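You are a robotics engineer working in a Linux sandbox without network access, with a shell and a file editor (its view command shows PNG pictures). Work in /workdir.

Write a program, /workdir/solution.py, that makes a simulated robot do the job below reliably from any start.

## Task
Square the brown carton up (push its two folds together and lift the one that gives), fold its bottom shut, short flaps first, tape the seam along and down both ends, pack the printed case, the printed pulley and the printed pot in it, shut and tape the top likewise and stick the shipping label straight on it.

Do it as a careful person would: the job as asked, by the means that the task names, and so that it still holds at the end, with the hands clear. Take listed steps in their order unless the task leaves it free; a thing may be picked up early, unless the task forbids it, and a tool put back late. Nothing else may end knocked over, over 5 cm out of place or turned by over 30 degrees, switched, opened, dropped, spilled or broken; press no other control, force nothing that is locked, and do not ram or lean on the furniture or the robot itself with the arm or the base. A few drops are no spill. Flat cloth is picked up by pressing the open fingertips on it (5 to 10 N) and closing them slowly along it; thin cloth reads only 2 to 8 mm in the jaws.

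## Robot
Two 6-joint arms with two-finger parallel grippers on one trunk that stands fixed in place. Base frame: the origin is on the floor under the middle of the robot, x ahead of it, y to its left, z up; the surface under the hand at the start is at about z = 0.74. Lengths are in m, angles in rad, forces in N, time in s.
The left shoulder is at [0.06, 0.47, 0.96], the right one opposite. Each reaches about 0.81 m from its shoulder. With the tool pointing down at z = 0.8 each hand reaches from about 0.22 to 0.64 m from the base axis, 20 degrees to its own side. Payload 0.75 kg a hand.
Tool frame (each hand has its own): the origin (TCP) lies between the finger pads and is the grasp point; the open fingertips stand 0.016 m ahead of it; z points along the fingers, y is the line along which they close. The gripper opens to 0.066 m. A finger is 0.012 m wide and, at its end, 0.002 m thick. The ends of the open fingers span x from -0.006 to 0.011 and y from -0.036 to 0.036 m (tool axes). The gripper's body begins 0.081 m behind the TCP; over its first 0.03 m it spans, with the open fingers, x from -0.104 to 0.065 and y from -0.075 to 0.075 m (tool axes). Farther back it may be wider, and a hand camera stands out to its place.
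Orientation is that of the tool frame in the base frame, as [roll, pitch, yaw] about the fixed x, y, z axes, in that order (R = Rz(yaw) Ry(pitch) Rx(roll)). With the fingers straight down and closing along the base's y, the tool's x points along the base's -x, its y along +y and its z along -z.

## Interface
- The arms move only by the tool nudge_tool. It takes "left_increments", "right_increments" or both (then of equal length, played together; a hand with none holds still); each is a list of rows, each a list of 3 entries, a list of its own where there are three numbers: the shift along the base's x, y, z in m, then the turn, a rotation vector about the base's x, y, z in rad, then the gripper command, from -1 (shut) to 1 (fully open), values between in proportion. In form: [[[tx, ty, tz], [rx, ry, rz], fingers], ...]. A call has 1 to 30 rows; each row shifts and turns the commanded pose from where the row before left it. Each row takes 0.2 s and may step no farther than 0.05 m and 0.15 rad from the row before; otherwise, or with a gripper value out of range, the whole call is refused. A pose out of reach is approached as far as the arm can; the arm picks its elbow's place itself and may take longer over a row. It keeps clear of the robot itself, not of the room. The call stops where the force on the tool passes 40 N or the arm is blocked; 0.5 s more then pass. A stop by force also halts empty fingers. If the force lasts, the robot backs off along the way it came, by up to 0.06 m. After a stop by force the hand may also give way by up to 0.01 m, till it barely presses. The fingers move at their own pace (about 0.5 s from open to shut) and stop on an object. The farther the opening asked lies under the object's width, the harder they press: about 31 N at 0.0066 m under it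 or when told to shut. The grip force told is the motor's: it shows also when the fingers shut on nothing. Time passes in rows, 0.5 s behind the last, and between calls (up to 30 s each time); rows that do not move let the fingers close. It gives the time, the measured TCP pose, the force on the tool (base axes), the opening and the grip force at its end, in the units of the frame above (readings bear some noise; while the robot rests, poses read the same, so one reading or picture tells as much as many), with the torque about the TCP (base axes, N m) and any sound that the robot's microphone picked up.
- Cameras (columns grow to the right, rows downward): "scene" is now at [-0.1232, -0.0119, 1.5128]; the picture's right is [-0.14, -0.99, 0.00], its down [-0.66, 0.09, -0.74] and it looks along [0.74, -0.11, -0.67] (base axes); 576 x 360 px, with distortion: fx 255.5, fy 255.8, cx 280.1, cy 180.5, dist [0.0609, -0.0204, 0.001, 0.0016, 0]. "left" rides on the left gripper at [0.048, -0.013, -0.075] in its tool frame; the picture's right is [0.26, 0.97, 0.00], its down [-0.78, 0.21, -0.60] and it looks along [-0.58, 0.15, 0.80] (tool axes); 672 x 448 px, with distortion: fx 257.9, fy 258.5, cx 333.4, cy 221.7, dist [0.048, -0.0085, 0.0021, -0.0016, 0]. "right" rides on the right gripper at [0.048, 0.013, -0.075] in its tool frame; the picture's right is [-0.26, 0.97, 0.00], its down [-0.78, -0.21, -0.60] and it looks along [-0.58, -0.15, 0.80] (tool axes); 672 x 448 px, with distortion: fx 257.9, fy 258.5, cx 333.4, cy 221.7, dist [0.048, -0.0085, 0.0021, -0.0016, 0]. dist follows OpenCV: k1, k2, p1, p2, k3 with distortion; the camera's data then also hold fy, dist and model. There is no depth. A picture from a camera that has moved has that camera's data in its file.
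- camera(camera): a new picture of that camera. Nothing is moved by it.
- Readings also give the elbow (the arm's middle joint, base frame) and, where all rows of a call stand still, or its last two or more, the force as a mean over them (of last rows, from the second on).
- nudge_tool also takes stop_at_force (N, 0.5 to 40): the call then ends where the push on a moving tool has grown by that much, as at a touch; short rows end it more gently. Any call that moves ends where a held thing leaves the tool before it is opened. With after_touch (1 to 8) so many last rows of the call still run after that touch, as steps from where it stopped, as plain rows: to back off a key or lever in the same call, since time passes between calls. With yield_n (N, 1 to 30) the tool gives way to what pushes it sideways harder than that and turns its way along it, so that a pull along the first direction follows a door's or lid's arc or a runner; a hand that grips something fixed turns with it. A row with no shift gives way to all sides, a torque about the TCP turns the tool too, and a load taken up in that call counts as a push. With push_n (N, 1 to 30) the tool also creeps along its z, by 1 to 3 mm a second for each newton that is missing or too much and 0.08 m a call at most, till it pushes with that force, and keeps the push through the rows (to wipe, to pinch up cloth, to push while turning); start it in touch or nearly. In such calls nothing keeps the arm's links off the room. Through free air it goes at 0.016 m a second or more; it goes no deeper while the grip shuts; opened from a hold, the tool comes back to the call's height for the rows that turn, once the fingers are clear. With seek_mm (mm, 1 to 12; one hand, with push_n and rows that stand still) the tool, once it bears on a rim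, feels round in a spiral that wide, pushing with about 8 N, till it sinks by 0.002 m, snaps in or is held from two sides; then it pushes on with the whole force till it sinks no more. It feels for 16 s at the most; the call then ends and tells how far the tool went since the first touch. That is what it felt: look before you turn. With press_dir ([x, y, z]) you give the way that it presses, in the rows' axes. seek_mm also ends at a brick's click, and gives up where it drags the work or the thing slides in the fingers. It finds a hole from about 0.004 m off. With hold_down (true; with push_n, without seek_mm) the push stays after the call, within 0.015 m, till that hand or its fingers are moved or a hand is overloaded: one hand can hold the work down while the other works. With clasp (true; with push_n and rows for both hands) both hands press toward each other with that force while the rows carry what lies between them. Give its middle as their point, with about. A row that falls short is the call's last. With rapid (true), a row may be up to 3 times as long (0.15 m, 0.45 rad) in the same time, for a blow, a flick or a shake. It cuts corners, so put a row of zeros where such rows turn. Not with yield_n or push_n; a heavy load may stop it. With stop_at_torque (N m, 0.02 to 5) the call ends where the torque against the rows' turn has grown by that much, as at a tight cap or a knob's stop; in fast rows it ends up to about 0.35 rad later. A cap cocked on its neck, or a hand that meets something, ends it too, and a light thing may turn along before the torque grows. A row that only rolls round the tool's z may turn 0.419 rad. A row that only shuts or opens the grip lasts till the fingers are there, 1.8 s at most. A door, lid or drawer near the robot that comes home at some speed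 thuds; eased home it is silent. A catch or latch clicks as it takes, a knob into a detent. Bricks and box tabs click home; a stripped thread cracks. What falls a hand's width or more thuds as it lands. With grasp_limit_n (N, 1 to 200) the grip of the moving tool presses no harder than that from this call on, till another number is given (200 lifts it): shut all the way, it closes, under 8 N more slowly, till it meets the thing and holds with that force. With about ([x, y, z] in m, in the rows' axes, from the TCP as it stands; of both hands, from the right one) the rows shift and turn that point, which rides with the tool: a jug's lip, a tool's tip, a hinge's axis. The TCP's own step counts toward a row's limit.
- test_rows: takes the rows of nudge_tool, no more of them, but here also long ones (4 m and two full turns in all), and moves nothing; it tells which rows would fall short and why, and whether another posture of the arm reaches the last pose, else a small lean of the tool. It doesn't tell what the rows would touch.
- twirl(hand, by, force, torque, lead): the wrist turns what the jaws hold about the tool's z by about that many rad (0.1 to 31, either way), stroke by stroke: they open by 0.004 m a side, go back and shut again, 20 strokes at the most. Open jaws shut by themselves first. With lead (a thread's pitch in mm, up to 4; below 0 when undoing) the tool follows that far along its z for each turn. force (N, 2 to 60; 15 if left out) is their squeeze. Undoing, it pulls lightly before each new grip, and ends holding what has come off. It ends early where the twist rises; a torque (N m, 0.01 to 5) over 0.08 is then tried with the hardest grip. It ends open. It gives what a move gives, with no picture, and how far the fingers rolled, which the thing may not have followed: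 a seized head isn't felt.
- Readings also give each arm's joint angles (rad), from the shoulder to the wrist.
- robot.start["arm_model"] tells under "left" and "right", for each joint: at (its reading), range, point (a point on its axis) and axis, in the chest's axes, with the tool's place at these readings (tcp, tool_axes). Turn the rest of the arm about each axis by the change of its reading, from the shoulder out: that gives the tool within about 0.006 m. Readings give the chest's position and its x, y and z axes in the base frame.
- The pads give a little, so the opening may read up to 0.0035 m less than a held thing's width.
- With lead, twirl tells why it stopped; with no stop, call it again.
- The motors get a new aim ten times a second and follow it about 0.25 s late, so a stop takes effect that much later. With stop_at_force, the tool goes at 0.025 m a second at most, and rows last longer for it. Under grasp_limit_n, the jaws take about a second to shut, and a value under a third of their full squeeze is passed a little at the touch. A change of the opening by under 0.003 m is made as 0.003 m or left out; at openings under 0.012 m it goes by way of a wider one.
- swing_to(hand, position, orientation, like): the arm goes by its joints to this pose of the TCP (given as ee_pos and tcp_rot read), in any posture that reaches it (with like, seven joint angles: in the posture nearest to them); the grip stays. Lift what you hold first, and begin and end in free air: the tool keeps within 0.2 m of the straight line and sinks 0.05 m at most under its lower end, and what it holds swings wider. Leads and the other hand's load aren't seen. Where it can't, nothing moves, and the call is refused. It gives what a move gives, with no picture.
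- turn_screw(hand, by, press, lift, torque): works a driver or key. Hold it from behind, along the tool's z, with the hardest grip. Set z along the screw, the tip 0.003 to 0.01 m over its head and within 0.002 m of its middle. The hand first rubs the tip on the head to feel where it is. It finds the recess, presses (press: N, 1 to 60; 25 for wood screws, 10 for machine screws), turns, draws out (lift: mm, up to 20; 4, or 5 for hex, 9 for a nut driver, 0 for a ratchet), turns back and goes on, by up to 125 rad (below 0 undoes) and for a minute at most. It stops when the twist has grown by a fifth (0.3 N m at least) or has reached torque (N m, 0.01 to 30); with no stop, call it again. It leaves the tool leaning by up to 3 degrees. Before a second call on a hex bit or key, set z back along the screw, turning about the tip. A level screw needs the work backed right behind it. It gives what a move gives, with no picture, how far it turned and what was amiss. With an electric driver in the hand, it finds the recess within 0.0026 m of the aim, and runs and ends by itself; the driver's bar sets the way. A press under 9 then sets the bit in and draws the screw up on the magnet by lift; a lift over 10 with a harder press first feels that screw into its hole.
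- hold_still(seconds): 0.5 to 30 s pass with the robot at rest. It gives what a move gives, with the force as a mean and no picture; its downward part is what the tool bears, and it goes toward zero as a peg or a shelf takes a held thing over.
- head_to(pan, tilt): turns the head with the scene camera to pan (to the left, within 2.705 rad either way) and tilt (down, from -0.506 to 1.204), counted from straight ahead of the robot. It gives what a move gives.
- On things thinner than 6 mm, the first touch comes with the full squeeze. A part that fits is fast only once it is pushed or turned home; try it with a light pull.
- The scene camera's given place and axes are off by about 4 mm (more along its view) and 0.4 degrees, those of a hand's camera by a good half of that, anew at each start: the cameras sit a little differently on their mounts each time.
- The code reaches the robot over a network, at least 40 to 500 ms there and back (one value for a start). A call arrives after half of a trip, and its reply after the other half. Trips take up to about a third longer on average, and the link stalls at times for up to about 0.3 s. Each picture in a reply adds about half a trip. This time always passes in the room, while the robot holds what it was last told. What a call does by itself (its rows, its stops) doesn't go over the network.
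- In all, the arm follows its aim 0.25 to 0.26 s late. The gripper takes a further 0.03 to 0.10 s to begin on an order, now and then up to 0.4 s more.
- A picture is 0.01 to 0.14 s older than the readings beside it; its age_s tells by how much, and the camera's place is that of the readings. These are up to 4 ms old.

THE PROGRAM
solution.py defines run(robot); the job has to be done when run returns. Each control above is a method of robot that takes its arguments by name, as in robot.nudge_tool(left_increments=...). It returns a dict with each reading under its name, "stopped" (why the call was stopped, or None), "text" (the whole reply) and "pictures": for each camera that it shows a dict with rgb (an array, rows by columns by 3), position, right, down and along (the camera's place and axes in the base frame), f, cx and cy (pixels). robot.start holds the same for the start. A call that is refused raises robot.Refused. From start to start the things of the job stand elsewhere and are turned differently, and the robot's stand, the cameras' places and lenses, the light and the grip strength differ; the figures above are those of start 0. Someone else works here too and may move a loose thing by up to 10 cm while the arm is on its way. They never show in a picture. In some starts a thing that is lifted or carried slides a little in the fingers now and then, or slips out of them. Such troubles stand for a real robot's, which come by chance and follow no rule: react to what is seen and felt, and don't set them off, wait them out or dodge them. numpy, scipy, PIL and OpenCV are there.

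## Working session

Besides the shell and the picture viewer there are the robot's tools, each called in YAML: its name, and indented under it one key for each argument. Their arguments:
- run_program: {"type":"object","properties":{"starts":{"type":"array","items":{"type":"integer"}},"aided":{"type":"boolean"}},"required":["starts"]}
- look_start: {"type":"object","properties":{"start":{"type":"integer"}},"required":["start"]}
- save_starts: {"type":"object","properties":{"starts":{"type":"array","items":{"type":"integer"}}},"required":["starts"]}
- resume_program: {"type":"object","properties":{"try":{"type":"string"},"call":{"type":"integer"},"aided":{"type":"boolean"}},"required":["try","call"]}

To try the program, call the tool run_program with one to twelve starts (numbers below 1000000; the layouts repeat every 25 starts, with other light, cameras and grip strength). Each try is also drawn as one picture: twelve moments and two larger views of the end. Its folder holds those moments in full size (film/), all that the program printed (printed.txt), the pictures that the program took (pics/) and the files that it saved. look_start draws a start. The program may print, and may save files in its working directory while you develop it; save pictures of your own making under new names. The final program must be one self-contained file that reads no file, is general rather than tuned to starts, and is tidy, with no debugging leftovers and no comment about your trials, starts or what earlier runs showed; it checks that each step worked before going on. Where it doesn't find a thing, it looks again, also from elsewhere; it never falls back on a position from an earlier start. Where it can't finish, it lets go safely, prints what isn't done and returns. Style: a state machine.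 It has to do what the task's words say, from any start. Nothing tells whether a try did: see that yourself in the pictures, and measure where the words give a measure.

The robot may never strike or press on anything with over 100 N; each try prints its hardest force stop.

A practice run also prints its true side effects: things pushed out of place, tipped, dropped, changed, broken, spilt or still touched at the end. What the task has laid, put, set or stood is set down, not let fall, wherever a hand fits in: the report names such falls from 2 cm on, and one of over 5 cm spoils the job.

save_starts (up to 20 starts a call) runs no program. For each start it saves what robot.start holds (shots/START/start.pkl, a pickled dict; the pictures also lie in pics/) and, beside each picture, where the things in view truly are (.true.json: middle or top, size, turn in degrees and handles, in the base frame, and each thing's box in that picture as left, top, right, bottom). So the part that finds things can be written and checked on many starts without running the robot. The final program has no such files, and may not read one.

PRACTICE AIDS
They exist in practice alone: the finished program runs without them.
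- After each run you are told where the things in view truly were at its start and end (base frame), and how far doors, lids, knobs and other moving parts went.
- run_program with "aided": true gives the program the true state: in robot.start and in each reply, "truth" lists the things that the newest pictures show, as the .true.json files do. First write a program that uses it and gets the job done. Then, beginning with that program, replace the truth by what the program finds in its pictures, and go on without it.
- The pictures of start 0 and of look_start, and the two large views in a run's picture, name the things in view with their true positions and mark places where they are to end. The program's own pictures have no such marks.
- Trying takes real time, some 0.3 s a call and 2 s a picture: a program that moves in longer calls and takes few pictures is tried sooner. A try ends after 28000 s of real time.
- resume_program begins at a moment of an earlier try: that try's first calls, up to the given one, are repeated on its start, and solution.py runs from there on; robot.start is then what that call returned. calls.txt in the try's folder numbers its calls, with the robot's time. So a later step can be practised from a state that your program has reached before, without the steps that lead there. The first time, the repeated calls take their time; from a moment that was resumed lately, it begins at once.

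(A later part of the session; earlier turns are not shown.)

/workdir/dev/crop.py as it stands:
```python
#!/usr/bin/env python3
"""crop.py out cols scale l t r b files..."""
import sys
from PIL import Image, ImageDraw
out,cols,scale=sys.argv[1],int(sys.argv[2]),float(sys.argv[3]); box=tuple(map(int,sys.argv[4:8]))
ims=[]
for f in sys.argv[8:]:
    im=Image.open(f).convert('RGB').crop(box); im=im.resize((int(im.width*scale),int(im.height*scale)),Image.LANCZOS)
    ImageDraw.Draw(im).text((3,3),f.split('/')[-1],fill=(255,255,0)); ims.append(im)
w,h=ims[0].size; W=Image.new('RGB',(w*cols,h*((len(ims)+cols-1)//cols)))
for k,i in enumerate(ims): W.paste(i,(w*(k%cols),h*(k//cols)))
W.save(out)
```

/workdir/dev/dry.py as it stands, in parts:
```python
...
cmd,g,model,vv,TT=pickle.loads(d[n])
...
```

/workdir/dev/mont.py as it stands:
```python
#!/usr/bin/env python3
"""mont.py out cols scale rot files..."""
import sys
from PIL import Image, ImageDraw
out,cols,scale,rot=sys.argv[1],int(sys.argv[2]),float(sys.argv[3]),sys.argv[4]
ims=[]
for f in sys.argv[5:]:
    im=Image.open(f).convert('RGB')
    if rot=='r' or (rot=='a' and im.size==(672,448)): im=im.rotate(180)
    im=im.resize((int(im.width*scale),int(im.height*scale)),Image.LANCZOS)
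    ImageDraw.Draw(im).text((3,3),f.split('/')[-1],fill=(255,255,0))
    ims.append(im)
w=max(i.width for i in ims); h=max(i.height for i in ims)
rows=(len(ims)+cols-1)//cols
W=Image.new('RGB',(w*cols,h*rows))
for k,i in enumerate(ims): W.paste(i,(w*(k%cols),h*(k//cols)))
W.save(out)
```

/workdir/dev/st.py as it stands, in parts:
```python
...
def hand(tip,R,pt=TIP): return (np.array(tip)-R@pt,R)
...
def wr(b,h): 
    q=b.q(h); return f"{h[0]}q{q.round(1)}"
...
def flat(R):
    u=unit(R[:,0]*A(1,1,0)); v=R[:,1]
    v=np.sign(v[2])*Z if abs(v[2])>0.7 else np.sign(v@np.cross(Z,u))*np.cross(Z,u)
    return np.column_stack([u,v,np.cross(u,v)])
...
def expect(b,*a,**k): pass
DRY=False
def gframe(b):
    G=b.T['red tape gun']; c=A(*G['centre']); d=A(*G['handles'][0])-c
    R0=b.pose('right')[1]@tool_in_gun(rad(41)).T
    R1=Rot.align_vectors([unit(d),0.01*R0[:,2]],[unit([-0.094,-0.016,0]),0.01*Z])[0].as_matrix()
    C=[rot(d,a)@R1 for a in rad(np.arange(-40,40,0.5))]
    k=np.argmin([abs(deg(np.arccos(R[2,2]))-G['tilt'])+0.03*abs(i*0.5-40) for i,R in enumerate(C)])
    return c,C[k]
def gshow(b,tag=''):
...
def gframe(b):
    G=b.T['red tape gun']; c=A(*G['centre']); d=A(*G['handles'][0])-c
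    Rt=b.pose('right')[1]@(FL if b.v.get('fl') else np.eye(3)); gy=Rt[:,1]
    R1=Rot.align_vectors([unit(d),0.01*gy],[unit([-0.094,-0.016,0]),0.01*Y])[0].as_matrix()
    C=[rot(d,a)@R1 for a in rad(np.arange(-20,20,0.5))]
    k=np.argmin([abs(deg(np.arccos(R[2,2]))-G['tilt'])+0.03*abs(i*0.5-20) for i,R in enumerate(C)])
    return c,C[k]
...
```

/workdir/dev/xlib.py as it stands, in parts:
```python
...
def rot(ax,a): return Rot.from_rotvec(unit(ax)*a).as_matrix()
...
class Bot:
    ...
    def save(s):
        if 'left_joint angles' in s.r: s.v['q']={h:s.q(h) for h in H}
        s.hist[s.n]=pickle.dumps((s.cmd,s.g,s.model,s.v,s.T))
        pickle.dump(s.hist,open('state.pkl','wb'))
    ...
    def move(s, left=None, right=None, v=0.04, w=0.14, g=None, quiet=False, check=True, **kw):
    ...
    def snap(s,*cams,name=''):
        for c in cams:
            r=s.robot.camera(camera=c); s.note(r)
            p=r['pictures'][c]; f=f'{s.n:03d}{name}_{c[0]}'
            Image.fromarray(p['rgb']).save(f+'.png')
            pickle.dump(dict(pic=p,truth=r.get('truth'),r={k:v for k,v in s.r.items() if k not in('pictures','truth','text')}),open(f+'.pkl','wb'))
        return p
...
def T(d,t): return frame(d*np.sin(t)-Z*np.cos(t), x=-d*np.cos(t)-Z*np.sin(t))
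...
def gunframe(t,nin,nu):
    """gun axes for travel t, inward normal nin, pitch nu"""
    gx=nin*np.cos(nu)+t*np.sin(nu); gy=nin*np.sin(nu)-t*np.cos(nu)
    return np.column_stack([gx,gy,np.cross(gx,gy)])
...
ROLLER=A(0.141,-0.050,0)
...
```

View /tmp/m.png

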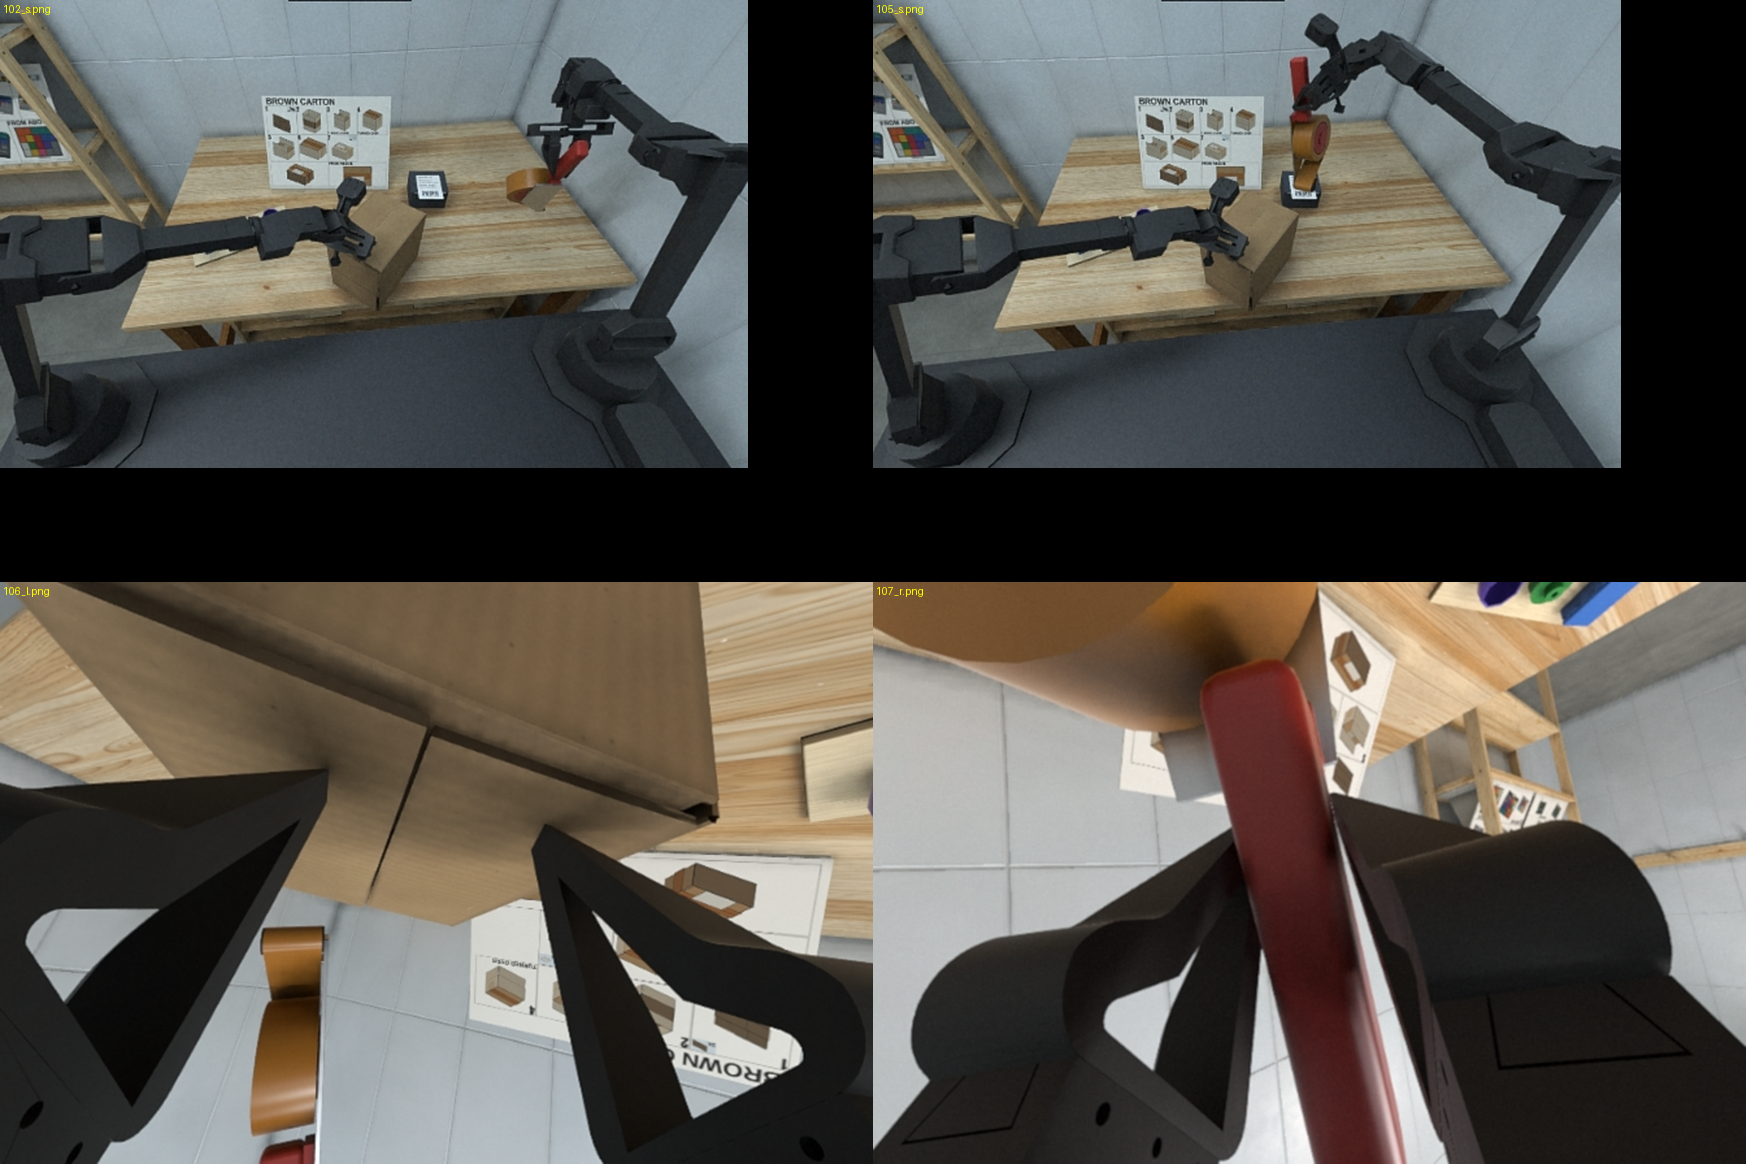

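```bash
cd /workdir; cat >> dev/st.py <<'EOF'
def gcal(b,cam='scene',tag='',extra=()):
    b.snap(*extra,cam); o=gshow(b,tag)
    if DRY:
        if 'GT' in b.v: return
    g,G=gframe(b); p,R=b.cmd['right']; b.v['GT']=(R.T@(g+G@ROLLER-p),R.T@G); b.save(); return o
def seam(b):
    c,R,th=b.v['cf']; u=flat(R)[:,0]; t=-u*b.v.get('dir',1); return c*A(1,1,0)+0.92*Z,t,np.cross(Z,t)
def GP(b,x,z,lean,nn=0,side=0):
    top,t,n=seam(b); G=rot(t,rad(side))@gunframe(t,-Z,-rad(lean)); R=G@b.v['GT'][1].T
    return (top+x*t+z*Z+nn*n-R@b.v['GT'][0],R)
EOF
cat > solution.py <<'EOF'
exec(open('/workdir/dev/st.py').read())
def run(robot):
    b=Bot(robot,('051_start26',107))
    gcal(b)
    b.move(right=[GP(b,-0.16,0.03,0),GP(b,-0.155,-0.05,0)],v=0.02); print(wr(b,'right')); gcal(b)
    b.move(right=GP(b,-0.14,-0.05,0),v=0.02); gcal(b)
    for x in (-0.125,-0.115,-0.105):
        b.move(right=GP(b,x,-0.05,0),v=0.005); b.snap('scene'); gshow(b)
    for z in (-0.03,-0.012):
        b.move(right=GP(b,-0.105,z,0),v=0.005); b.snap('scene'); gshow(b)
    b.snap('left')
EOF
OMP_NUM_THREADS=1 python3 dev/dry.py 051_start26 107
```

```text
 # 107 
#108 r [ 0.545 -0.21   1.077] e[ 0. -0.  0.] a[-0. -0. -0.] F[0. 0. 0.] w0.0 0
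rq[ 0.3  0.2  1.7  1.2  0.6 -1.4]
 # 108 
#109 r [ 0.533 -0.2    1.077] e[-0.  0. -0.] a[ 0. -0.  0.] F[0. 0. 0.] w0.0 0
 # 109 
#110 r [ 0.522 -0.191  1.077] e[-0. -0. -0.] a[ 0. -0.  0.] F[0. 0. 0.] w0.0 0
 # 110 
#111 r [ 0.514 -0.184  1.077] e[-0. -0. -0.] a[ 0. -0.  0.] F[0. 0. 0.] w0.0 0
 # 111 
#112 r [ 0.506 -0.178  1.077] e[-0. -0. -0.] a[ 0. -0.  0.] F[0. 0. 0.] w0.0 0
 # 112 
#113 r [ 0.506 -0.178  1.097] e[-0.  0.  0.] a[-0.  0. -0.] F[0. 0. 0.] w0.0 0
 # 113 
#114 r [ 0.506 -0.178  1.115] e[-0.  0.  0.] a[-0.  0. -0.] F[0. 0. 0.] w0.0 0
 # 114 
```

resume_program:
  try: "runs/051_start26"
  call: 107
  aided: true

```text
start 26: the program ran to its end; ended at 179 s after 16 calls; force stops 0; side effects: carton back bottom is still touched; carton front bottom is still touched; pc gun is still touched; picture: runs/052_start26/film.png
truly, at the start (base frame, m): brown carton middle [0.452, -0.015, 0.742], turned -88.0 degrees; printed case middle [0.542, 0.395, 0.763], turned -153.0 degrees; brown carton inside top [0.407, -0.016, 0.818], turned -88.0 degrees; printed pulley middle [0.576, 0.306, 0.764], turned -159.0 degrees; printed pot middle [0.609, 0.218, 0.769], turned -159.0 degrees; shipping label middle [0.654, -0.294, 0.815], turned -97.0 degrees; brown carton front bottom flap middle [0.363, -0.018, 0.742], turned to 0.0 degrees (shut 90.0, open 0.0); brown carton left bottom flap middle [0.366, 0.017, 0.748], turned to 0.0 degrees (shut 90.0, open 0.0); brown carton back bottom flap middle [0.368, -0.168, 0.751], turned to 0.0 degrees (shut 90.0, open 0.0); brown carton left wall middle [0.451, 0.02, 0.748], turned to 2.0 degrees (shut 90.0, open 0.0); brown carton back wall middle [0.457, -0.165, 0.751], turned to 178.0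 degrees (shut 90.0, open 0.0); brown carton left top flap middle [0.535, 0.023, 0.748], turned to 0.0 degrees (shut 90.0, open 0.0); brown carton front top flap middle [0.541, -0.012, 0.742], turned to 0.0 degrees (shut 90.0, open 0.0); brown carton back top flap middle [0.546, -0.162, 0.751], turned to 0.0 degrees (shut 90.0, open 0.0); parts board middle [0.576, 0.306, 0.744], turned -159.0 degrees
truly, at the end (base frame, m): brown carton middle [0.352, -0.147, 0.866], turned -40.0 degrees; printed case middle [0.542, 0.395, 0.763], turned -153.0 degrees; brown carton inside top [0.401, -0.088, 0.911], turned -40.0 degrees; printed pot middle [0.609, 0.218, 0.769], turned -159.0 degrees; shipping label middle [0.654, -0.294, 0.815], turned -97.0 degrees; brown carton left bottom flap middle [0.346, -0.043, 0.912], turned to 92.3 degrees (shut 90.0, open 0.0); brown carton left wall middle [0.317, -0.018, 0.866], turned to 87.9 degrees (shut 90.0, open 0.0); red tape gun middle [0.532, -0.198, 1.05], turned -46.0 degrees; brown carton back bottom flap middle [0.43, -0.062, 0.917], turned to 90.4 degrees (shut 90.0, open 0.0); brown carton front bottom flap middle [0.376, -0.118, 0.918], turned to 88.2 degrees (shut 90.0, open 0.0); brown carton back wall middle [0.454, -0.033, 0.866], turned to 92.1 degrees (shut 90.0, open 0.0); brown carton left top flap middle [0.317, -0.018, 0.781], turned to 0.0 degrees (shut 90.0, open 0.0); brown carton right bottom flap middle [0.46, -0.136, 0.911], turned to 93.4 degrees (shut 90.0, open 0.0); brown carton front top flap middle [0.352, -0.147, 0.778], turned to 0.3 degrees (shut 90.0, open 0.0); brown carton right wall middle [0.489, -0.162, 0.866], turned to 87.9 degrees (shut 90.0, open 0.0); label feeder middle [0.68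, -0.297, 0.777], turned -97.0 degrees
truly, parts that move: brown carton front bottom flap turns from 90 (shut) to 0 (open) degrees: 0 at the start, 0 to 88.2 on the way, 88.2 at the end; brown carton left bottom flap turns from 90 (shut) to 0 (open) degrees: 0 at the start, 0 to 92.3 on the way, 92.3 at the end; brown carton back bottom flap turns from 90 (shut) to 0 (open) degrees: 0 at the start, 0 to 90.4 on the way, 90.4 at the end; brown carton left wall turns from 90 (shut) to 0 (open) degrees: 2 at the start, 2 to 87.9 on the way, 87.9 at the end; brown carton back wall turns from 90 (shut) to 0 (open) degrees: 178 at the start, 92.1 to 178 on the way, 92.1 at the end; brown carton left top flap turns from 90 (shut) to 0 (open) degrees: 0 at the start, 0 to 0 on the way, 0 at the end; brown carton front top flap turns from 90 (shut) to 0 (open) degrees: 0 at the start, 0 to 1.8 on the way, 0.3 at the end; brown carton back top flap turns from 90 (shut) to 0 (open) degrees: 0 at the start, 0 to 0 on the way, 0 at the end
 #108  roller t,n,z=[-175.   42.   26.] lean=3 side=11 yaw=-1 tilt=30 grip=[-70. -13.  -3.] c=[ 0.402 -0.09   0.866] y=-40 92/93/88/90 [-5  2 17] [-12  -4 -10] 
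#109 r [ 0.554 -0.209  1.069] e[  9.  -1. -11.] a[-2.  2. -1.] F[11.  2. -3.] w0.0216 32.2
rq[ 0.3  0.2  1.6  0.9  0.6 -1.1]
 #110  roller t,n,z=[-149.   -8.  -62.] lean=-0 side=0 yaw=5 tilt=32 grip=[-70.  -7.  -1.] c=[ 0.403 -0.09   0.866] y=-40 92/93/88/90 [-4  1 17] [11  2 -3] 
#111 r [ 0.543 -0.206  1.071] e[  8.   0. -21.] a[-2.  3. -1.] F[  2.   1. -11.] w0.0216 32.5
 #112  roller t,n,z=[-138.    7.  -60.] lean=-1 side=1 yaw=-4 tilt=31 grip=[-70.  -8.  -1.] c=[ 0.403 -0.09   0.866] y=-40 92/93/88/90 [-5  1 17] [  2   1 -11] 
#113 r [ 0.535 -0.196  1.087] e[ 11.   0. -15.] a[-2.  2. -1.] F[13.  3. -3.] w0.0216 32.1
 #114  roller t,n,z=[-129.   -5.  -44.] lean=1 side=-1 yaw=1 tilt=32 grip=[-69.  -7.  -2.] c=[ 0.403 -0.09   0.866] y=-40 92/93/88/90 [-4  2 17] [13  3 -3] 
#115 r [ 0.53  -0.192  1.088] e[ 14.  -2. -14.] a[-3.  1. -0.] F[13.  3. -3.] w0.0216 32.0
 #116  roller t,n,z=[-128.   -5.  -44.] lean=2 side=-1 yaw=-0 tilt=32 grip=[-69.  -8.  -2.] c=[ 0.403 -0.09   0.866] y=-40 92/93/88/90 [-5  3 18] [13  3 -3] 
#117 r [ 0.524 -0.188  1.088] e[ 16.  -5. -14.] a[-3.  0. -0.] F[14. -0. -4.] w0.0216 32.0
 #118  roller t,n,z=[-129.   -6.  -45.] lean=4 side=-1 yaw=2 tilt=32 grip=[-69.  -7.  -2.] c=[ 0.403 -0.09   0.866] y=-40 92/93/88/90 [-5  3 18] [14  0 -4] 
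#119 r [ 0.523 -0.189  1.1  ] e[ 15.  -5. -22.] a[-4.  1. -1.] F[  4.  -1. -10.] w0.0216 32.0
 #120  roller t,n,z=[-130.   -0.  -33.] lean=4 side=0 yaw=1 tilt=31 grip=[-69.  -8.  -2.] c=[ 0.403 -0.09   0.866] y=-40 92/93/88/90 [-5  2 18] [  4  -1 -10] 
#121 r [ 0.524 -0.187  1.118] e[ 16.  -4. -22.] a[-4.  1. -1.] F[  3.  -1. -10.] w0.0216 31.5
 #122  roller t,n,z=[-129.   -0.  -14.] lean=4 side=0 yaw=-1 tilt=32 grip=[-69.  -9.  -3.] c=[ 0.403 -0.09   0.866] y=-40 92/93/88/90 [-5  2 18] [  3  -1 -10]
```

```bash
cd /workdir; cat runs/052_start26/calls.txt | tail -20 | cut -c1-200; python3 dev/crop.py /tmp/m.png 3 4 230 30 370 240 runs/052_start26/11[48]_s.png runs/052_start26/122_s.png; ls runs/052_start26/film
```

```text
104 167.0 s nudge_tool
105 167.1 s camera
106 167.3 s camera
107 167.6 s camera
108 167.7 s camera
109 169.9 s nudge_tool
110 170.0 s camera
111 171.0 s nudge_tool
112 171.1 s camera
113 172.7 s nudge_tool
114 172.8 s camera
115 173.9 s nudge_tool
116 174.0 s camera
117 175.3 s nudge_tool
118 175.3 s camera
119 176.9 s nudge_tool
120 177.0 s camera
121 178.5 s nudge_tool
122 178.6 s camera
123 178.9 s camera
00_144s.png
01_152s.png
02_161s.png
03_168s.png
04_170s.png
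05_171s.png
06_173s.png
07_174s.png
08_175s.png
09_177s.png
10_179s.png
11_179s.png
```

View /workdir/runs/052_start26/film.png

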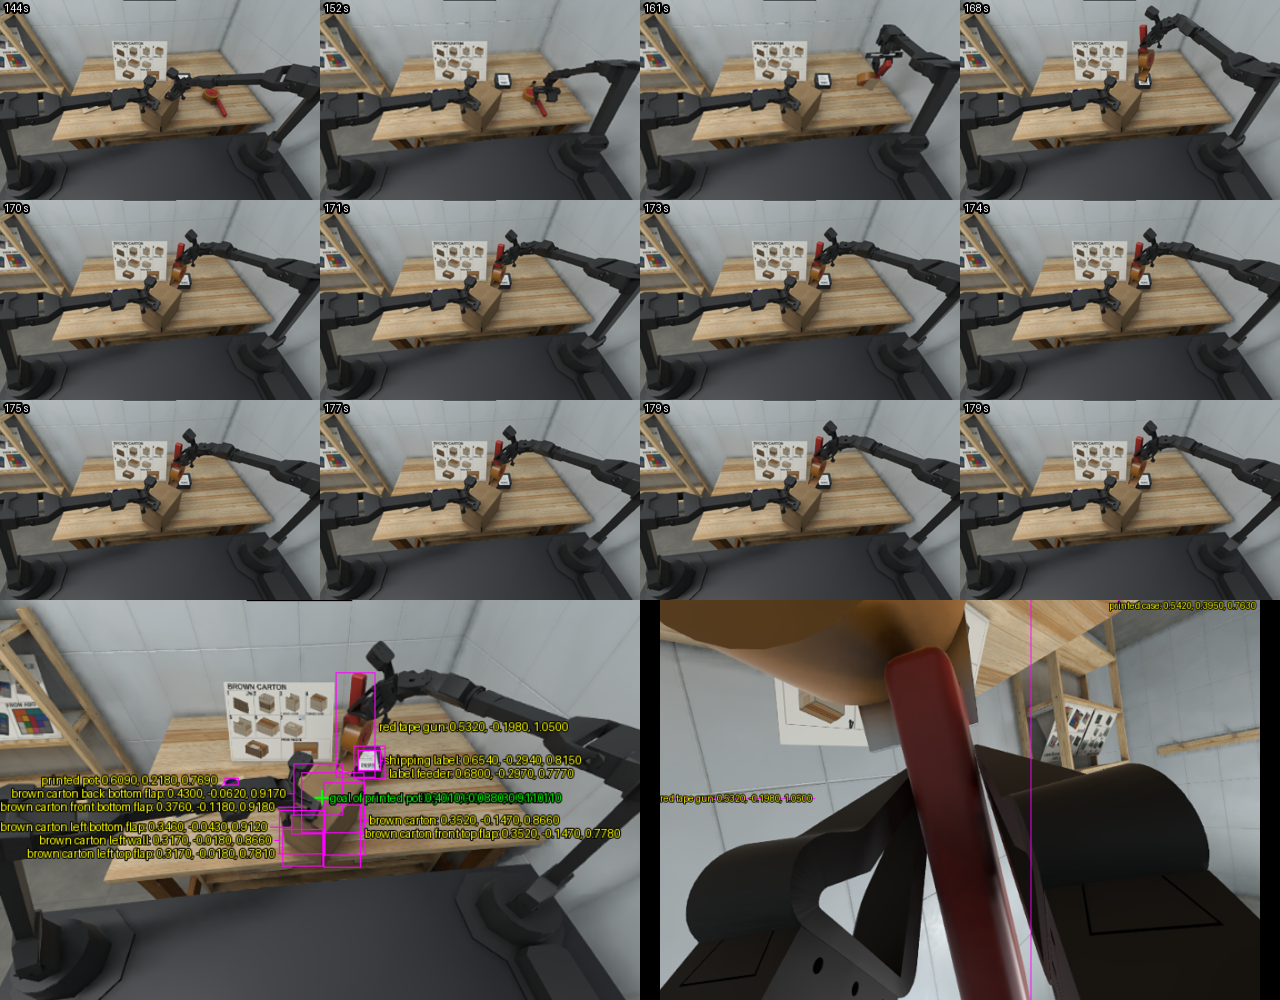

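```bash
cd /workdir; cat > solution.py <<'EOF'
exec(open('/workdir/dev/st.py').read())
def run(robot):
    b=Bot(robot,('052_start26',123))
    for x,z in ((-0.105,-0.05),(-0.09,-0.05),(-0.09,-0.035),(-0.075,-0.035),(-0.075,-0.02),(-0.08,-0.008),(-0.085,0.0),(-0.08,0.004),(-0.065,0.0),(-0.05,-0.004)):
        b.move(right=GP(b,x,z,-2),v=0.005,quiet=True); b.snap('scene'); gshow(b,f'{x} {z}')
    b.snap('left')
EOF
OMP_NUM_THREADS=1 python3 dev/dry.py 052_start26 123 | grep -v '^ #'
```

```text
(no output)
```

resume_program:
  try: "runs/052_start26"
  call: 123
  aided: true

```text
start 26: the program ran to its end; ended at 195 s after 21 calls; force stops 0; side effects: carton back bottom is still touched; carton front bottom is still touched; pc gun is still touched; picture: runs/053_start26/film.png
truly, at the start (base frame, m): brown carton middle [0.452, -0.015, 0.742], turned -88.0 degrees; printed case middle [0.542, 0.395, 0.763], turned -153.0 degrees; brown carton inside top [0.407, -0.016, 0.818], turned -88.0 degrees; printed pulley middle [0.576, 0.306, 0.764], turned -159.0 degrees; printed pot middle [0.609, 0.218, 0.769], turned -159.0 degrees; shipping label middle [0.654, -0.294, 0.815], turned -97.0 degrees; brown carton front bottom flap middle [0.363, -0.018, 0.742], turned to 0.0 degrees (shut 90.0, open 0.0); brown carton left bottom flap middle [0.366, 0.017, 0.748], turned to 0.0 degrees (shut 90.0, open 0.0); brown carton back bottom flap middle [0.368, -0.168, 0.751], turned to 0.0 degrees (shut 90.0, open 0.0); brown carton left wall middle [0.451, 0.02, 0.748], turned to 2.0 degrees (shut 90.0, open 0.0); brown carton back wall middle [0.457, -0.165, 0.751], turned to 178.0 degrees (shut 90.0, open 0.0); brown carton left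 top flap middle [0.535, 0.023, 0.748], turned to 0.0 degrees (shut 90.0, open 0.0); brown carton front top flap middle [0.541, -0.012, 0.742], turned to 0.0 degrees (shut 90.0, open 0.0); brown carton back top flap middle [0.546, -0.162, 0.751], turned to 0.0 degrees (shut 90.0, open 0.0); parts board middle [0.576, 0.306, 0.744], turned -159.0 degrees
truly, at the end (base frame, m): brown carton middle [0.352, -0.147, 0.866], turned -40.0 degrees; brown carton inside top [0.401, -0.088, 0.911], turned -40.0 degrees; printed pot middle [0.609, 0.218, 0.769], turned -159.0 degrees; shipping label middle [0.654, -0.294, 0.815], turned -97.0 degrees; brown carton left bottom flap middle [0.346, -0.043, 0.912], turned to 92.3 degrees (shut 90.0, open 0.0); brown carton left wall middle [0.318, -0.018, 0.866], turned to 87.9 degrees (shut 90.0, open 0.0); red tape gun middle [0.491, -0.162, 1.074], turned 83.0 degrees; brown carton back bottom flap middle [0.43, -0.062, 0.917], turned to 90.4 degrees (shut 90.0, open 0.0); brown carton front bottom flap middle [0.376, -0.118, 0.918], turned to 88.4 degrees (shut 90.0, open 0.0); brown carton back wall middle [0.455, -0.033, 0.866], turned to 92.1 degrees (shut 90.0, open 0.0); brown carton left top flap middle [0.318, -0.018, 0.781], turned to 0.0 degrees (shut 90.0, open 0.0); brown carton right bottom flap middle [0.461, -0.136, 0.911], turned to 93.4 degrees (shut 90.0, open 0.0); brown carton front top flap middle [0.352, -0.147, 0.778], turned to 0.0 degrees (shut 90.0, open 0.0); brown carton right wall middle [0.489, -0.162, 0.866], turned to 87.9 degrees (shut 90.0, open 0.0); label feeder middle [0.68, -0.297, 0.777], turned -97.0 degrees; parts board middle [0.576, 0.306, 0.744], turned -159.0 degrees
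truly, parts that move: brown carton front bottom flap turns from 90 (shut) to 0 (open) degrees: 0 at the start, 0 to 88.4 on the way, 88.4 at the end; brown carton left bottom flap turns from 90 (shut) to 0 (open) degrees: 0 at the start, 0 to 92.3 on the way, 92.3 at the end; brown carton back bottom flap turns from 90 (shut) to 0 (open) degrees: 0 at the start, 0 to 90.4 on the way, 90.4 at the end; brown carton left wall turns from 90 (shut) to 0 (open) degrees: 2 at the start, 2 to 87.9 on the way, 87.9 at the end; brown carton back wall turns from 90 (shut) to 0 (open) degrees: 178 at the start, 92.1 to 178 on the way, 92.1 at the end; brown carton left top flap turns from 90 (shut) to 0 (open) degrees: 0 at the start, 0 to 0 on the way, 0 at the end; brown carton front top flap turns from 90 (shut) to 0 (open) degrees: 0 at the start, 0 to 0.5 on the way, 0 at the end; brown carton back top flap turns from 90 (shut) to 0 (open) degrees: 0 at the start, 0 to 0 on the way, 0 at the end
 #125 -0.105 -0.05 roller t,n,z=[-130.   -4.  -32.] lean=3 side=-2 yaw=-1 tilt=32 grip=[-70.  -7.  -2.] c=[ 0.403 -0.09   0.866] y=-40 92/93/88/90 [-5  2 17] [6 0 0] 
  >> heard: rip
 #127 -0.09 -0.05 roller t,n,z=[-129.   -2.  -43.] lean=5 side=-1 yaw=-1 tilt=32 grip=[-70.  -7.  -2.] c=[ 0.403 -0.09   0.866] y=-40 92/93/88/90 [-4  3 18] [14  0 -2] 
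  >> heard: rip
 #129 -0.09 -0.035 roller t,n,z=[-127.   -2.  -38.] lean=5 side=-1 yaw=0 tilt=32 grip=[-70.  -8.  -2.] c=[ 0.403 -0.09   0.866] y=-40 92/93/88/90 [-5  3 19] [  4  -4 -11] 
 #131 -0.075 -0.035 roller t,n,z=[-129.   -4.  -34.] lean=9 side=-1 yaw=-0 tilt=32 grip=[-69.  -7.  -2.] c=[ 0.403 -0.09   0.866] y=-40 92/93/88/90 [-6  4 18] [16  2 -3] 
 #133 -0.075 -0.02 roller t,n,z=[-130.   -0.  -25.] lean=9 side=-0 yaw=1 tilt=31 grip=[-69.  -8.  -2.] c=[ 0.403 -0.09   0.866] y=-40 92/93/88/90 [-5  3 18] [  6  -3 -11] 
  >> heard: rip
 #135 -0.08 -0.008 roller t,n,z=[-129.   -1.  -10.] lean=9 side=-0 yaw=-0 tilt=31 grip=[-69.  -8.  -2.] c=[ 0.403 -0.09   0.866] y=-40 92/93/88/90 [-5  2 18] [  2  -2 -11] 
 #137 -0.085 0.0 roller t,n,z=[-124.   -1.    3.] lean=7 side=0 yaw=-1 tilt=31 grip=[-70.  -9.  -3.] c=[ 0.403 -0.09   0.866] y=-40 92/93/88/90 [-4  0 17] [ 0 -1 -8] 
 #139 -0.08 0.004 roller t,n,z=[-124.   -2.    3.] lean=7 side=0 yaw=1 tilt=31 grip=[-70.  -8.  -3.] c=[ 0.403 -0.09   0.866] y=-40 92/93/88/90 [-5  1 16] [ 3 -1 -9] 
  >> heard: rip
 #141 -0.065 0.0 roller t,n,z=[-114.   -6.   11.] lean=8 side=-1 yaw=1 tilt=31 grip=[-69.  -9.  -2.] c=[ 0.403 -0.09   0.866] y=-40 92/93/88/90 [-4  2 17] [14  1  3] 
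  >> heard: rip
 #143 -0.05 -0.004 roller t,n,z=[-65.  -7.  12.] lean=0 side=-1 yaw=3 tilt=30 grip=[-71. -10.  -3.] c=[ 0.403 -0.09   0.866] y=-40 92/93/88/90 [-3  1 17] [11  3  5]
```

```bash
cd /workdir; python3 dev/crop.py /tmp/a.png 1 4 130 170 430 400 runs/053_start26/144_l.png; python3 dev/crop.py /tmp/b.png 1 5 240 90 380 230 runs/053_start26/143_s.png; python3 - <<'EOF'
from PIL import Image
a=Image.open('/tmp/a.png');b=Image.open('/tmp/b.png');m=Image.new('RGB',(a.width+b.width,max(a.height,b.height)));m.paste(a,(0,0));m.paste(b,(a.width,0));m.save('/tmp/m.png')
EOF
```

```text
(no output)
```

View /tmp/m.png

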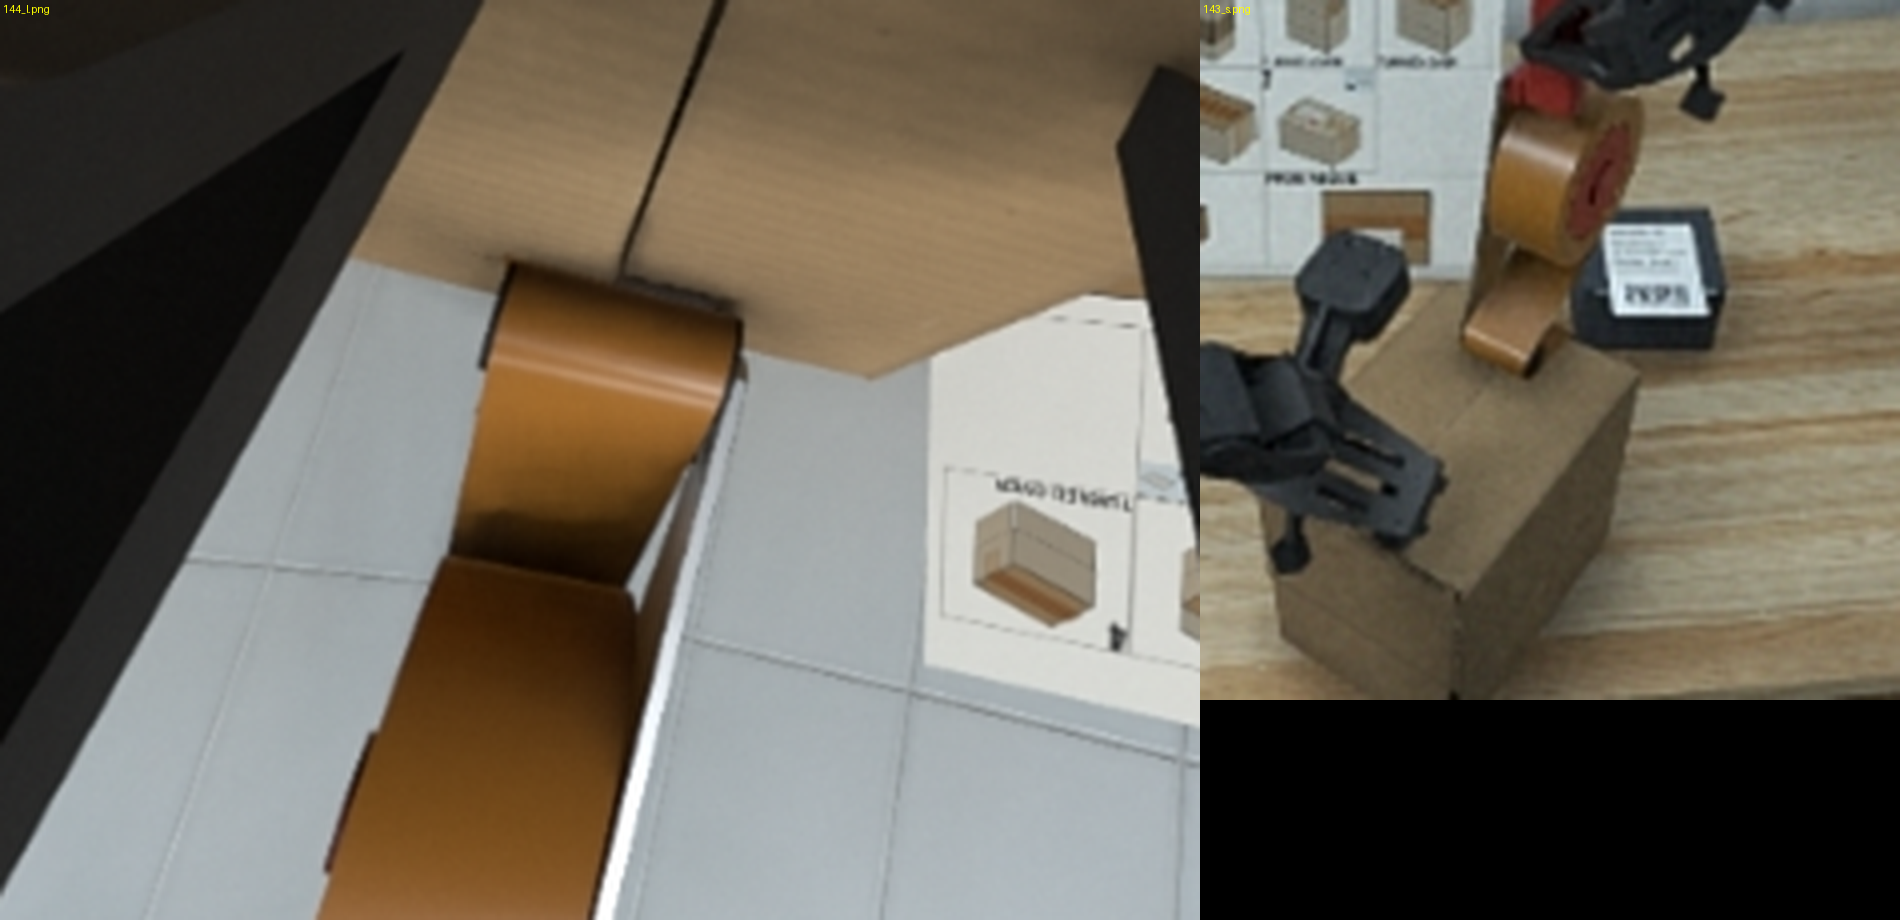

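```bash
cd /workdir; cat > solution.py <<'EOF'
exec(open('/workdir/dev/st.py').read())
def run(robot):
    b=Bot(robot,('053_start26',144)); top,t,n=seam(b); c,R,th=b.v['cf']; expect(b,c,flat(R),(90,90,90,90),(0,0,0,0))
    b.move(right=GP(b,-0.005,-0.004,0,0.004),v=0.01,quiet=True); b.snap('scene'); gshow(b)
    p,Rl=b.cmd['left']; b.move(left=(p+0.07*Z+0.03*t,None),quiet=True); b.snap('scene'); gshow(b,'left off')
    Rh=T(-Y,rad(50)); P=lambda z,nn=-0.055: hand(top+0.01*t+nn*n+z*Z,Rh)
    b.move(left=[(p+0.07*Z+0.03*t-0.1*n,None),P(0.04,-0.08),P(0.03)],g={'left':-1}); b.move(left=P(-0.02),v=0.01); b.snap('scene','left'); gshow(b,'left side')
    for x,z,l in ((0.04,-0.004,15),(0.08,-0.004,30),(0.11,-0.004,45)):
        b.move(right=GP(b,x,z,l,0.004),v=0.01,w=0.05,quiet=True); b.snap('scene'); gshow(b,f'{x} {z}'); print(wr(b,'right'))
    b.snap('left')
EOF
OMP_NUM_THREADS=1 python3 dev/dry.py 053_start26 144
```

```text
 # 145 
 # 146 left off
#147 l [ 0.431 -0.032  0.963] e[-0.  0. -0.] a[-0. -0.  0.] F[0. 0. 0.] w0.0 0
      near: l.t+|KBF:-2 l.t-|KBF:-2 l.f+|KW:-0 l.f+|KBF:1 l.t+|KW:-2 l.f-|KW:-2 l.f-|KBF:-2 l.t-|LBF:1 l.t-|KW:-0 l.f+|LBF:8 l.t+|LBF:8 l.f-|LBF:-0
#148 l [ 0.431 -0.032  0.913] e[-0.  0.  0.] a[ 0. -0.  0.] F[0. 0. 0.] w0.0 0
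 # 148 left side
 # 149 0.04 -0.004
rq[ 1.1 -0.1  1.7 -0.7  0.5  0.5]
 # 150 0.08 -0.004
rq[ 1.4  0.1  1.6 -1.1  0.8  0.8]
 # 151 0.11 -0.004
rq[ 1.6  0.3  1.5 -1.3  1.1  0.8]
```

resume_program:
  try: "runs/053_start26"
  call: 144
  aided: true

```text
start 26: the program ran to its end; ended at 213 s after 15 calls; force stops 0; side effects: carton back bottom is still touched; pc gun is still touched; picture: runs/054_start26/film.png
truly, at the start (base frame, m): brown carton middle [0.452, -0.015, 0.742], turned -88.0 degrees; printed case middle [0.542, 0.395, 0.763], turned -153.0 degrees; brown carton inside top [0.407, -0.016, 0.818], turned -88.0 degrees; printed pulley middle [0.576, 0.306, 0.764], turned -159.0 degrees; printed pot middle [0.609, 0.218, 0.769], turned -159.0 degrees; shipping label middle [0.654, -0.294, 0.815], turned -97.0 degrees; brown carton front bottom flap middle [0.363, -0.018, 0.742], turned to 0.0 degrees (shut 90.0, open 0.0); brown carton left bottom flap middle [0.366, 0.017, 0.748], turned to 0.0 degrees (shut 90.0, open 0.0); brown carton back bottom flap middle [0.368, -0.168, 0.751], turned to 0.0 degrees (shut 90.0, open 0.0); brown carton left wall middle [0.451, 0.02, 0.748], turned to 2.0 degrees (shut 90.0, open 0.0); brown carton back wall middle [0.457, -0.165, 0.751], turned to 178.0 degrees (shut 90.0, open 0.0); brown carton left top flap middle [0.535, 0.023, 0.748], turned to 0.0 degrees (shut 90.0, open 0.0); brown carton front top flap middle [0.541, -0.012, 0.742], turned to 0.0 degrees (shut 90.0, open 0.0); brown carton back top flap middle [0.546, -0.162, 0.751], turned to 0.0 degrees (shut 90.0, open 0.0); parts board middle [0.576, 0.306, 0.744], turned -159.0 degrees
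truly, at the end (base frame, m): brown carton middle [0.34, -0.138, 0.866], turned -43.0 degrees; printed case middle [0.542, 0.395, 0.763], turned -153.0 degrees; brown carton inside top [0.393, -0.082, 0.911], turned -43.0 degrees; printed pulley middle [0.576, 0.306, 0.764], turned -159.0 degrees; printed pot middle [0.609, 0.218, 0.769], turned -159.0 degrees; shipping label middle [0.654, -0.294, 0.815], turned -97.0 degrees; brown carton back bottom flap middle [0.423, -0.058, 0.917], turned to 90.4 degrees (shut 90.0, open 0.0); brown carton back wall middle [0.45, -0.03, 0.866], turned to 92.1 degrees (shut 90.0, open 0.0); red tape gun middle [0.253, 0.042, 1.081], turned -37.0 degrees; brown carton left bottom flap middle [0.341, -0.034, 0.912], turned to 92.2 degrees (shut 90.0, open 0.0); brown carton front bottom flap middle [0.367, -0.11, 0.918], turned to 88.4 degrees (shut 90.0, open 0.0); brown carton left wall middle [0.314, -0.007, 0.866], turned to 87.9 degrees (shut 90.0, open 0.0); brown carton back top flap middle [0.449, -0.031, 0.778], turned to 2.0 degrees (shut 90.0, open 0.0); brown carton left top flap middle [0.314, -0.007, 0.781], turned to 0.0 degrees (shut 90.0, open 0.0); brown carton front top flap middle [0.34, -0.138, 0.778], turned to -0.2 degrees (shut 90.0, open 0.0); label feeder middle [0.68, -0.297, 0.777], turned -97.0 degrees
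truly, parts that move: brown carton front bottom flap turns from 90 (shut) to 0 (open) degrees: 0 at the start, 0 to 88.4 on the way, 88.4 at the end; brown carton left bottom flap turns from 90 (shut) to 0 (open) degrees: 0 at the start, 0 to 92.3 on the way, 92.2 at the end; brown carton back bottom flap turns from 90 (shut) to 0 (open) degrees: 0 at the start, 0 to 90.4 on the way, 90.4 at the end; brown carton left wall turns from 90 (shut) to 0 (open) degrees: 2 at the start, 2 to 87.9 on the way, 87.9 at the end; brown carton back wall turns from 90 (shut) to 0 (open) degrees: 178 at the start, 92.1 to 178 on the way, 92.1 at the end; brown carton left top flap turns from 90 (shut) to 0 (open) degrees: 0 at the start, 0 to 0 on the way, 0 at the end; brown carton front top flap turns from 90 (shut) to 0 (open) degrees: 0 at the start, -0.5 to 0.3 on the way, -0.2 at the end; brown carton back top flap turns from 90 (shut) to 0 (open) degrees: 0 at the start, 0 to 2.1 on the way, 2 at the end
  >> heard: rip
 #146  roller t,n,z=[-19.  -3.  13.] lean=2 side=-1 yaw=1 tilt=31 grip=[-69. -11.  -3.] c=[ 0.403 -0.09   0.866] y=-40 92/93/88/90 [-5  2 17] [9 6 3] 
 #148 left off roller t,n,z=[-27.  -5.  12.] lean=2 side=-1 yaw=-0 tilt=31 grip=[-70. -11.  -3.] c=[ 0.395 -0.084  0.866] y=-43 92/93/88/90 [  4 -11  -1] [7 5 1] 
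#149 l [ 0.43  -0.028  0.952] e[ -1.   4. -11.] a[ 1.  1. -0.] F[-9.  8.  0.] w0.0 24.9
#150 l [ 0.434 -0.035  0.933] e[ 3. -3. 19.] a[-2. -1.  0.] F[ 4. -4. 16.] w0.0 25.0
 #152 left side roller t,n,z=[-28.  -4.  12.] lean=2 side=-1 yaw=-2 tilt=31 grip=[-70. -11.  -3.] c=[ 0.395 -0.084  0.867] y=-43 92/?/88/90 [ 4 -4 16] [5 3 0] 
  >> heard: rip
 #154 0.04 -0.004 roller t,n,z=[31. -6. 26.] lean=18 side=-4 yaw=1 tilt=33 grip=[-61. -16.  -2.] c=[ 0.395 -0.084  0.867] y=-43 92/?/88/90 [ 2 -2 16] [ -2 -10  -9] 
rq[ 1.1 -0.   1.7 -0.8  0.6  0.6]
  >> heard: snap
 #156 0.08 -0.004 roller t,n,z=[84. -7. 30.] lean=31 side=-5 yaw=1 tilt=33 grip=[-57. -19.  -2.] c=[ 0.395 -0.084  0.867] y=-43 92/?/88/90 [ 1 -1 17] [  0 -11  -8] 
rq[ 1.4  0.2  1.5 -1.1  0.9  0.8]
 #158 0.11 -0.004 roller t,n,z=[123.  -7.  27.] lean=46 side=-5 yaw=-1 tilt=34 grip=[-55. -22.  -4.] c=[ 0.395 -0.084  0.867] y=-43 92/?/88/90 [ 2 -2 17] [  1 -13  -7] 
rq[ 1.6  0.4  1.3 -1.3  1.2  0.7]
```

```bash
cd /workdir; python3 dev/crop.py /tmp/a.png 4 3.2 200 70 350 240 runs/054_start26/15[1468]_s.png; python3 dev/mont.py /tmp/b.png 2 1.4 0 runs/054_start26/15[29]_l.png; cat > dev/vcat.py <<'EOF'
import sys
from PIL import Image
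I=[Image.open(f) for f in sys.argv[2:]]; m=Image.new('RGB',(max(i.width for i in I),sum(i.height for i in I))); y=0
for i in I: m.paste(i,(0,y)); y+=i.height
m.save(sys.argv[1])
EOF
python3 dev/vcat.py /tmp/m.png /tmp/a.png /tmp/b.png
```

```text
(no output)
```

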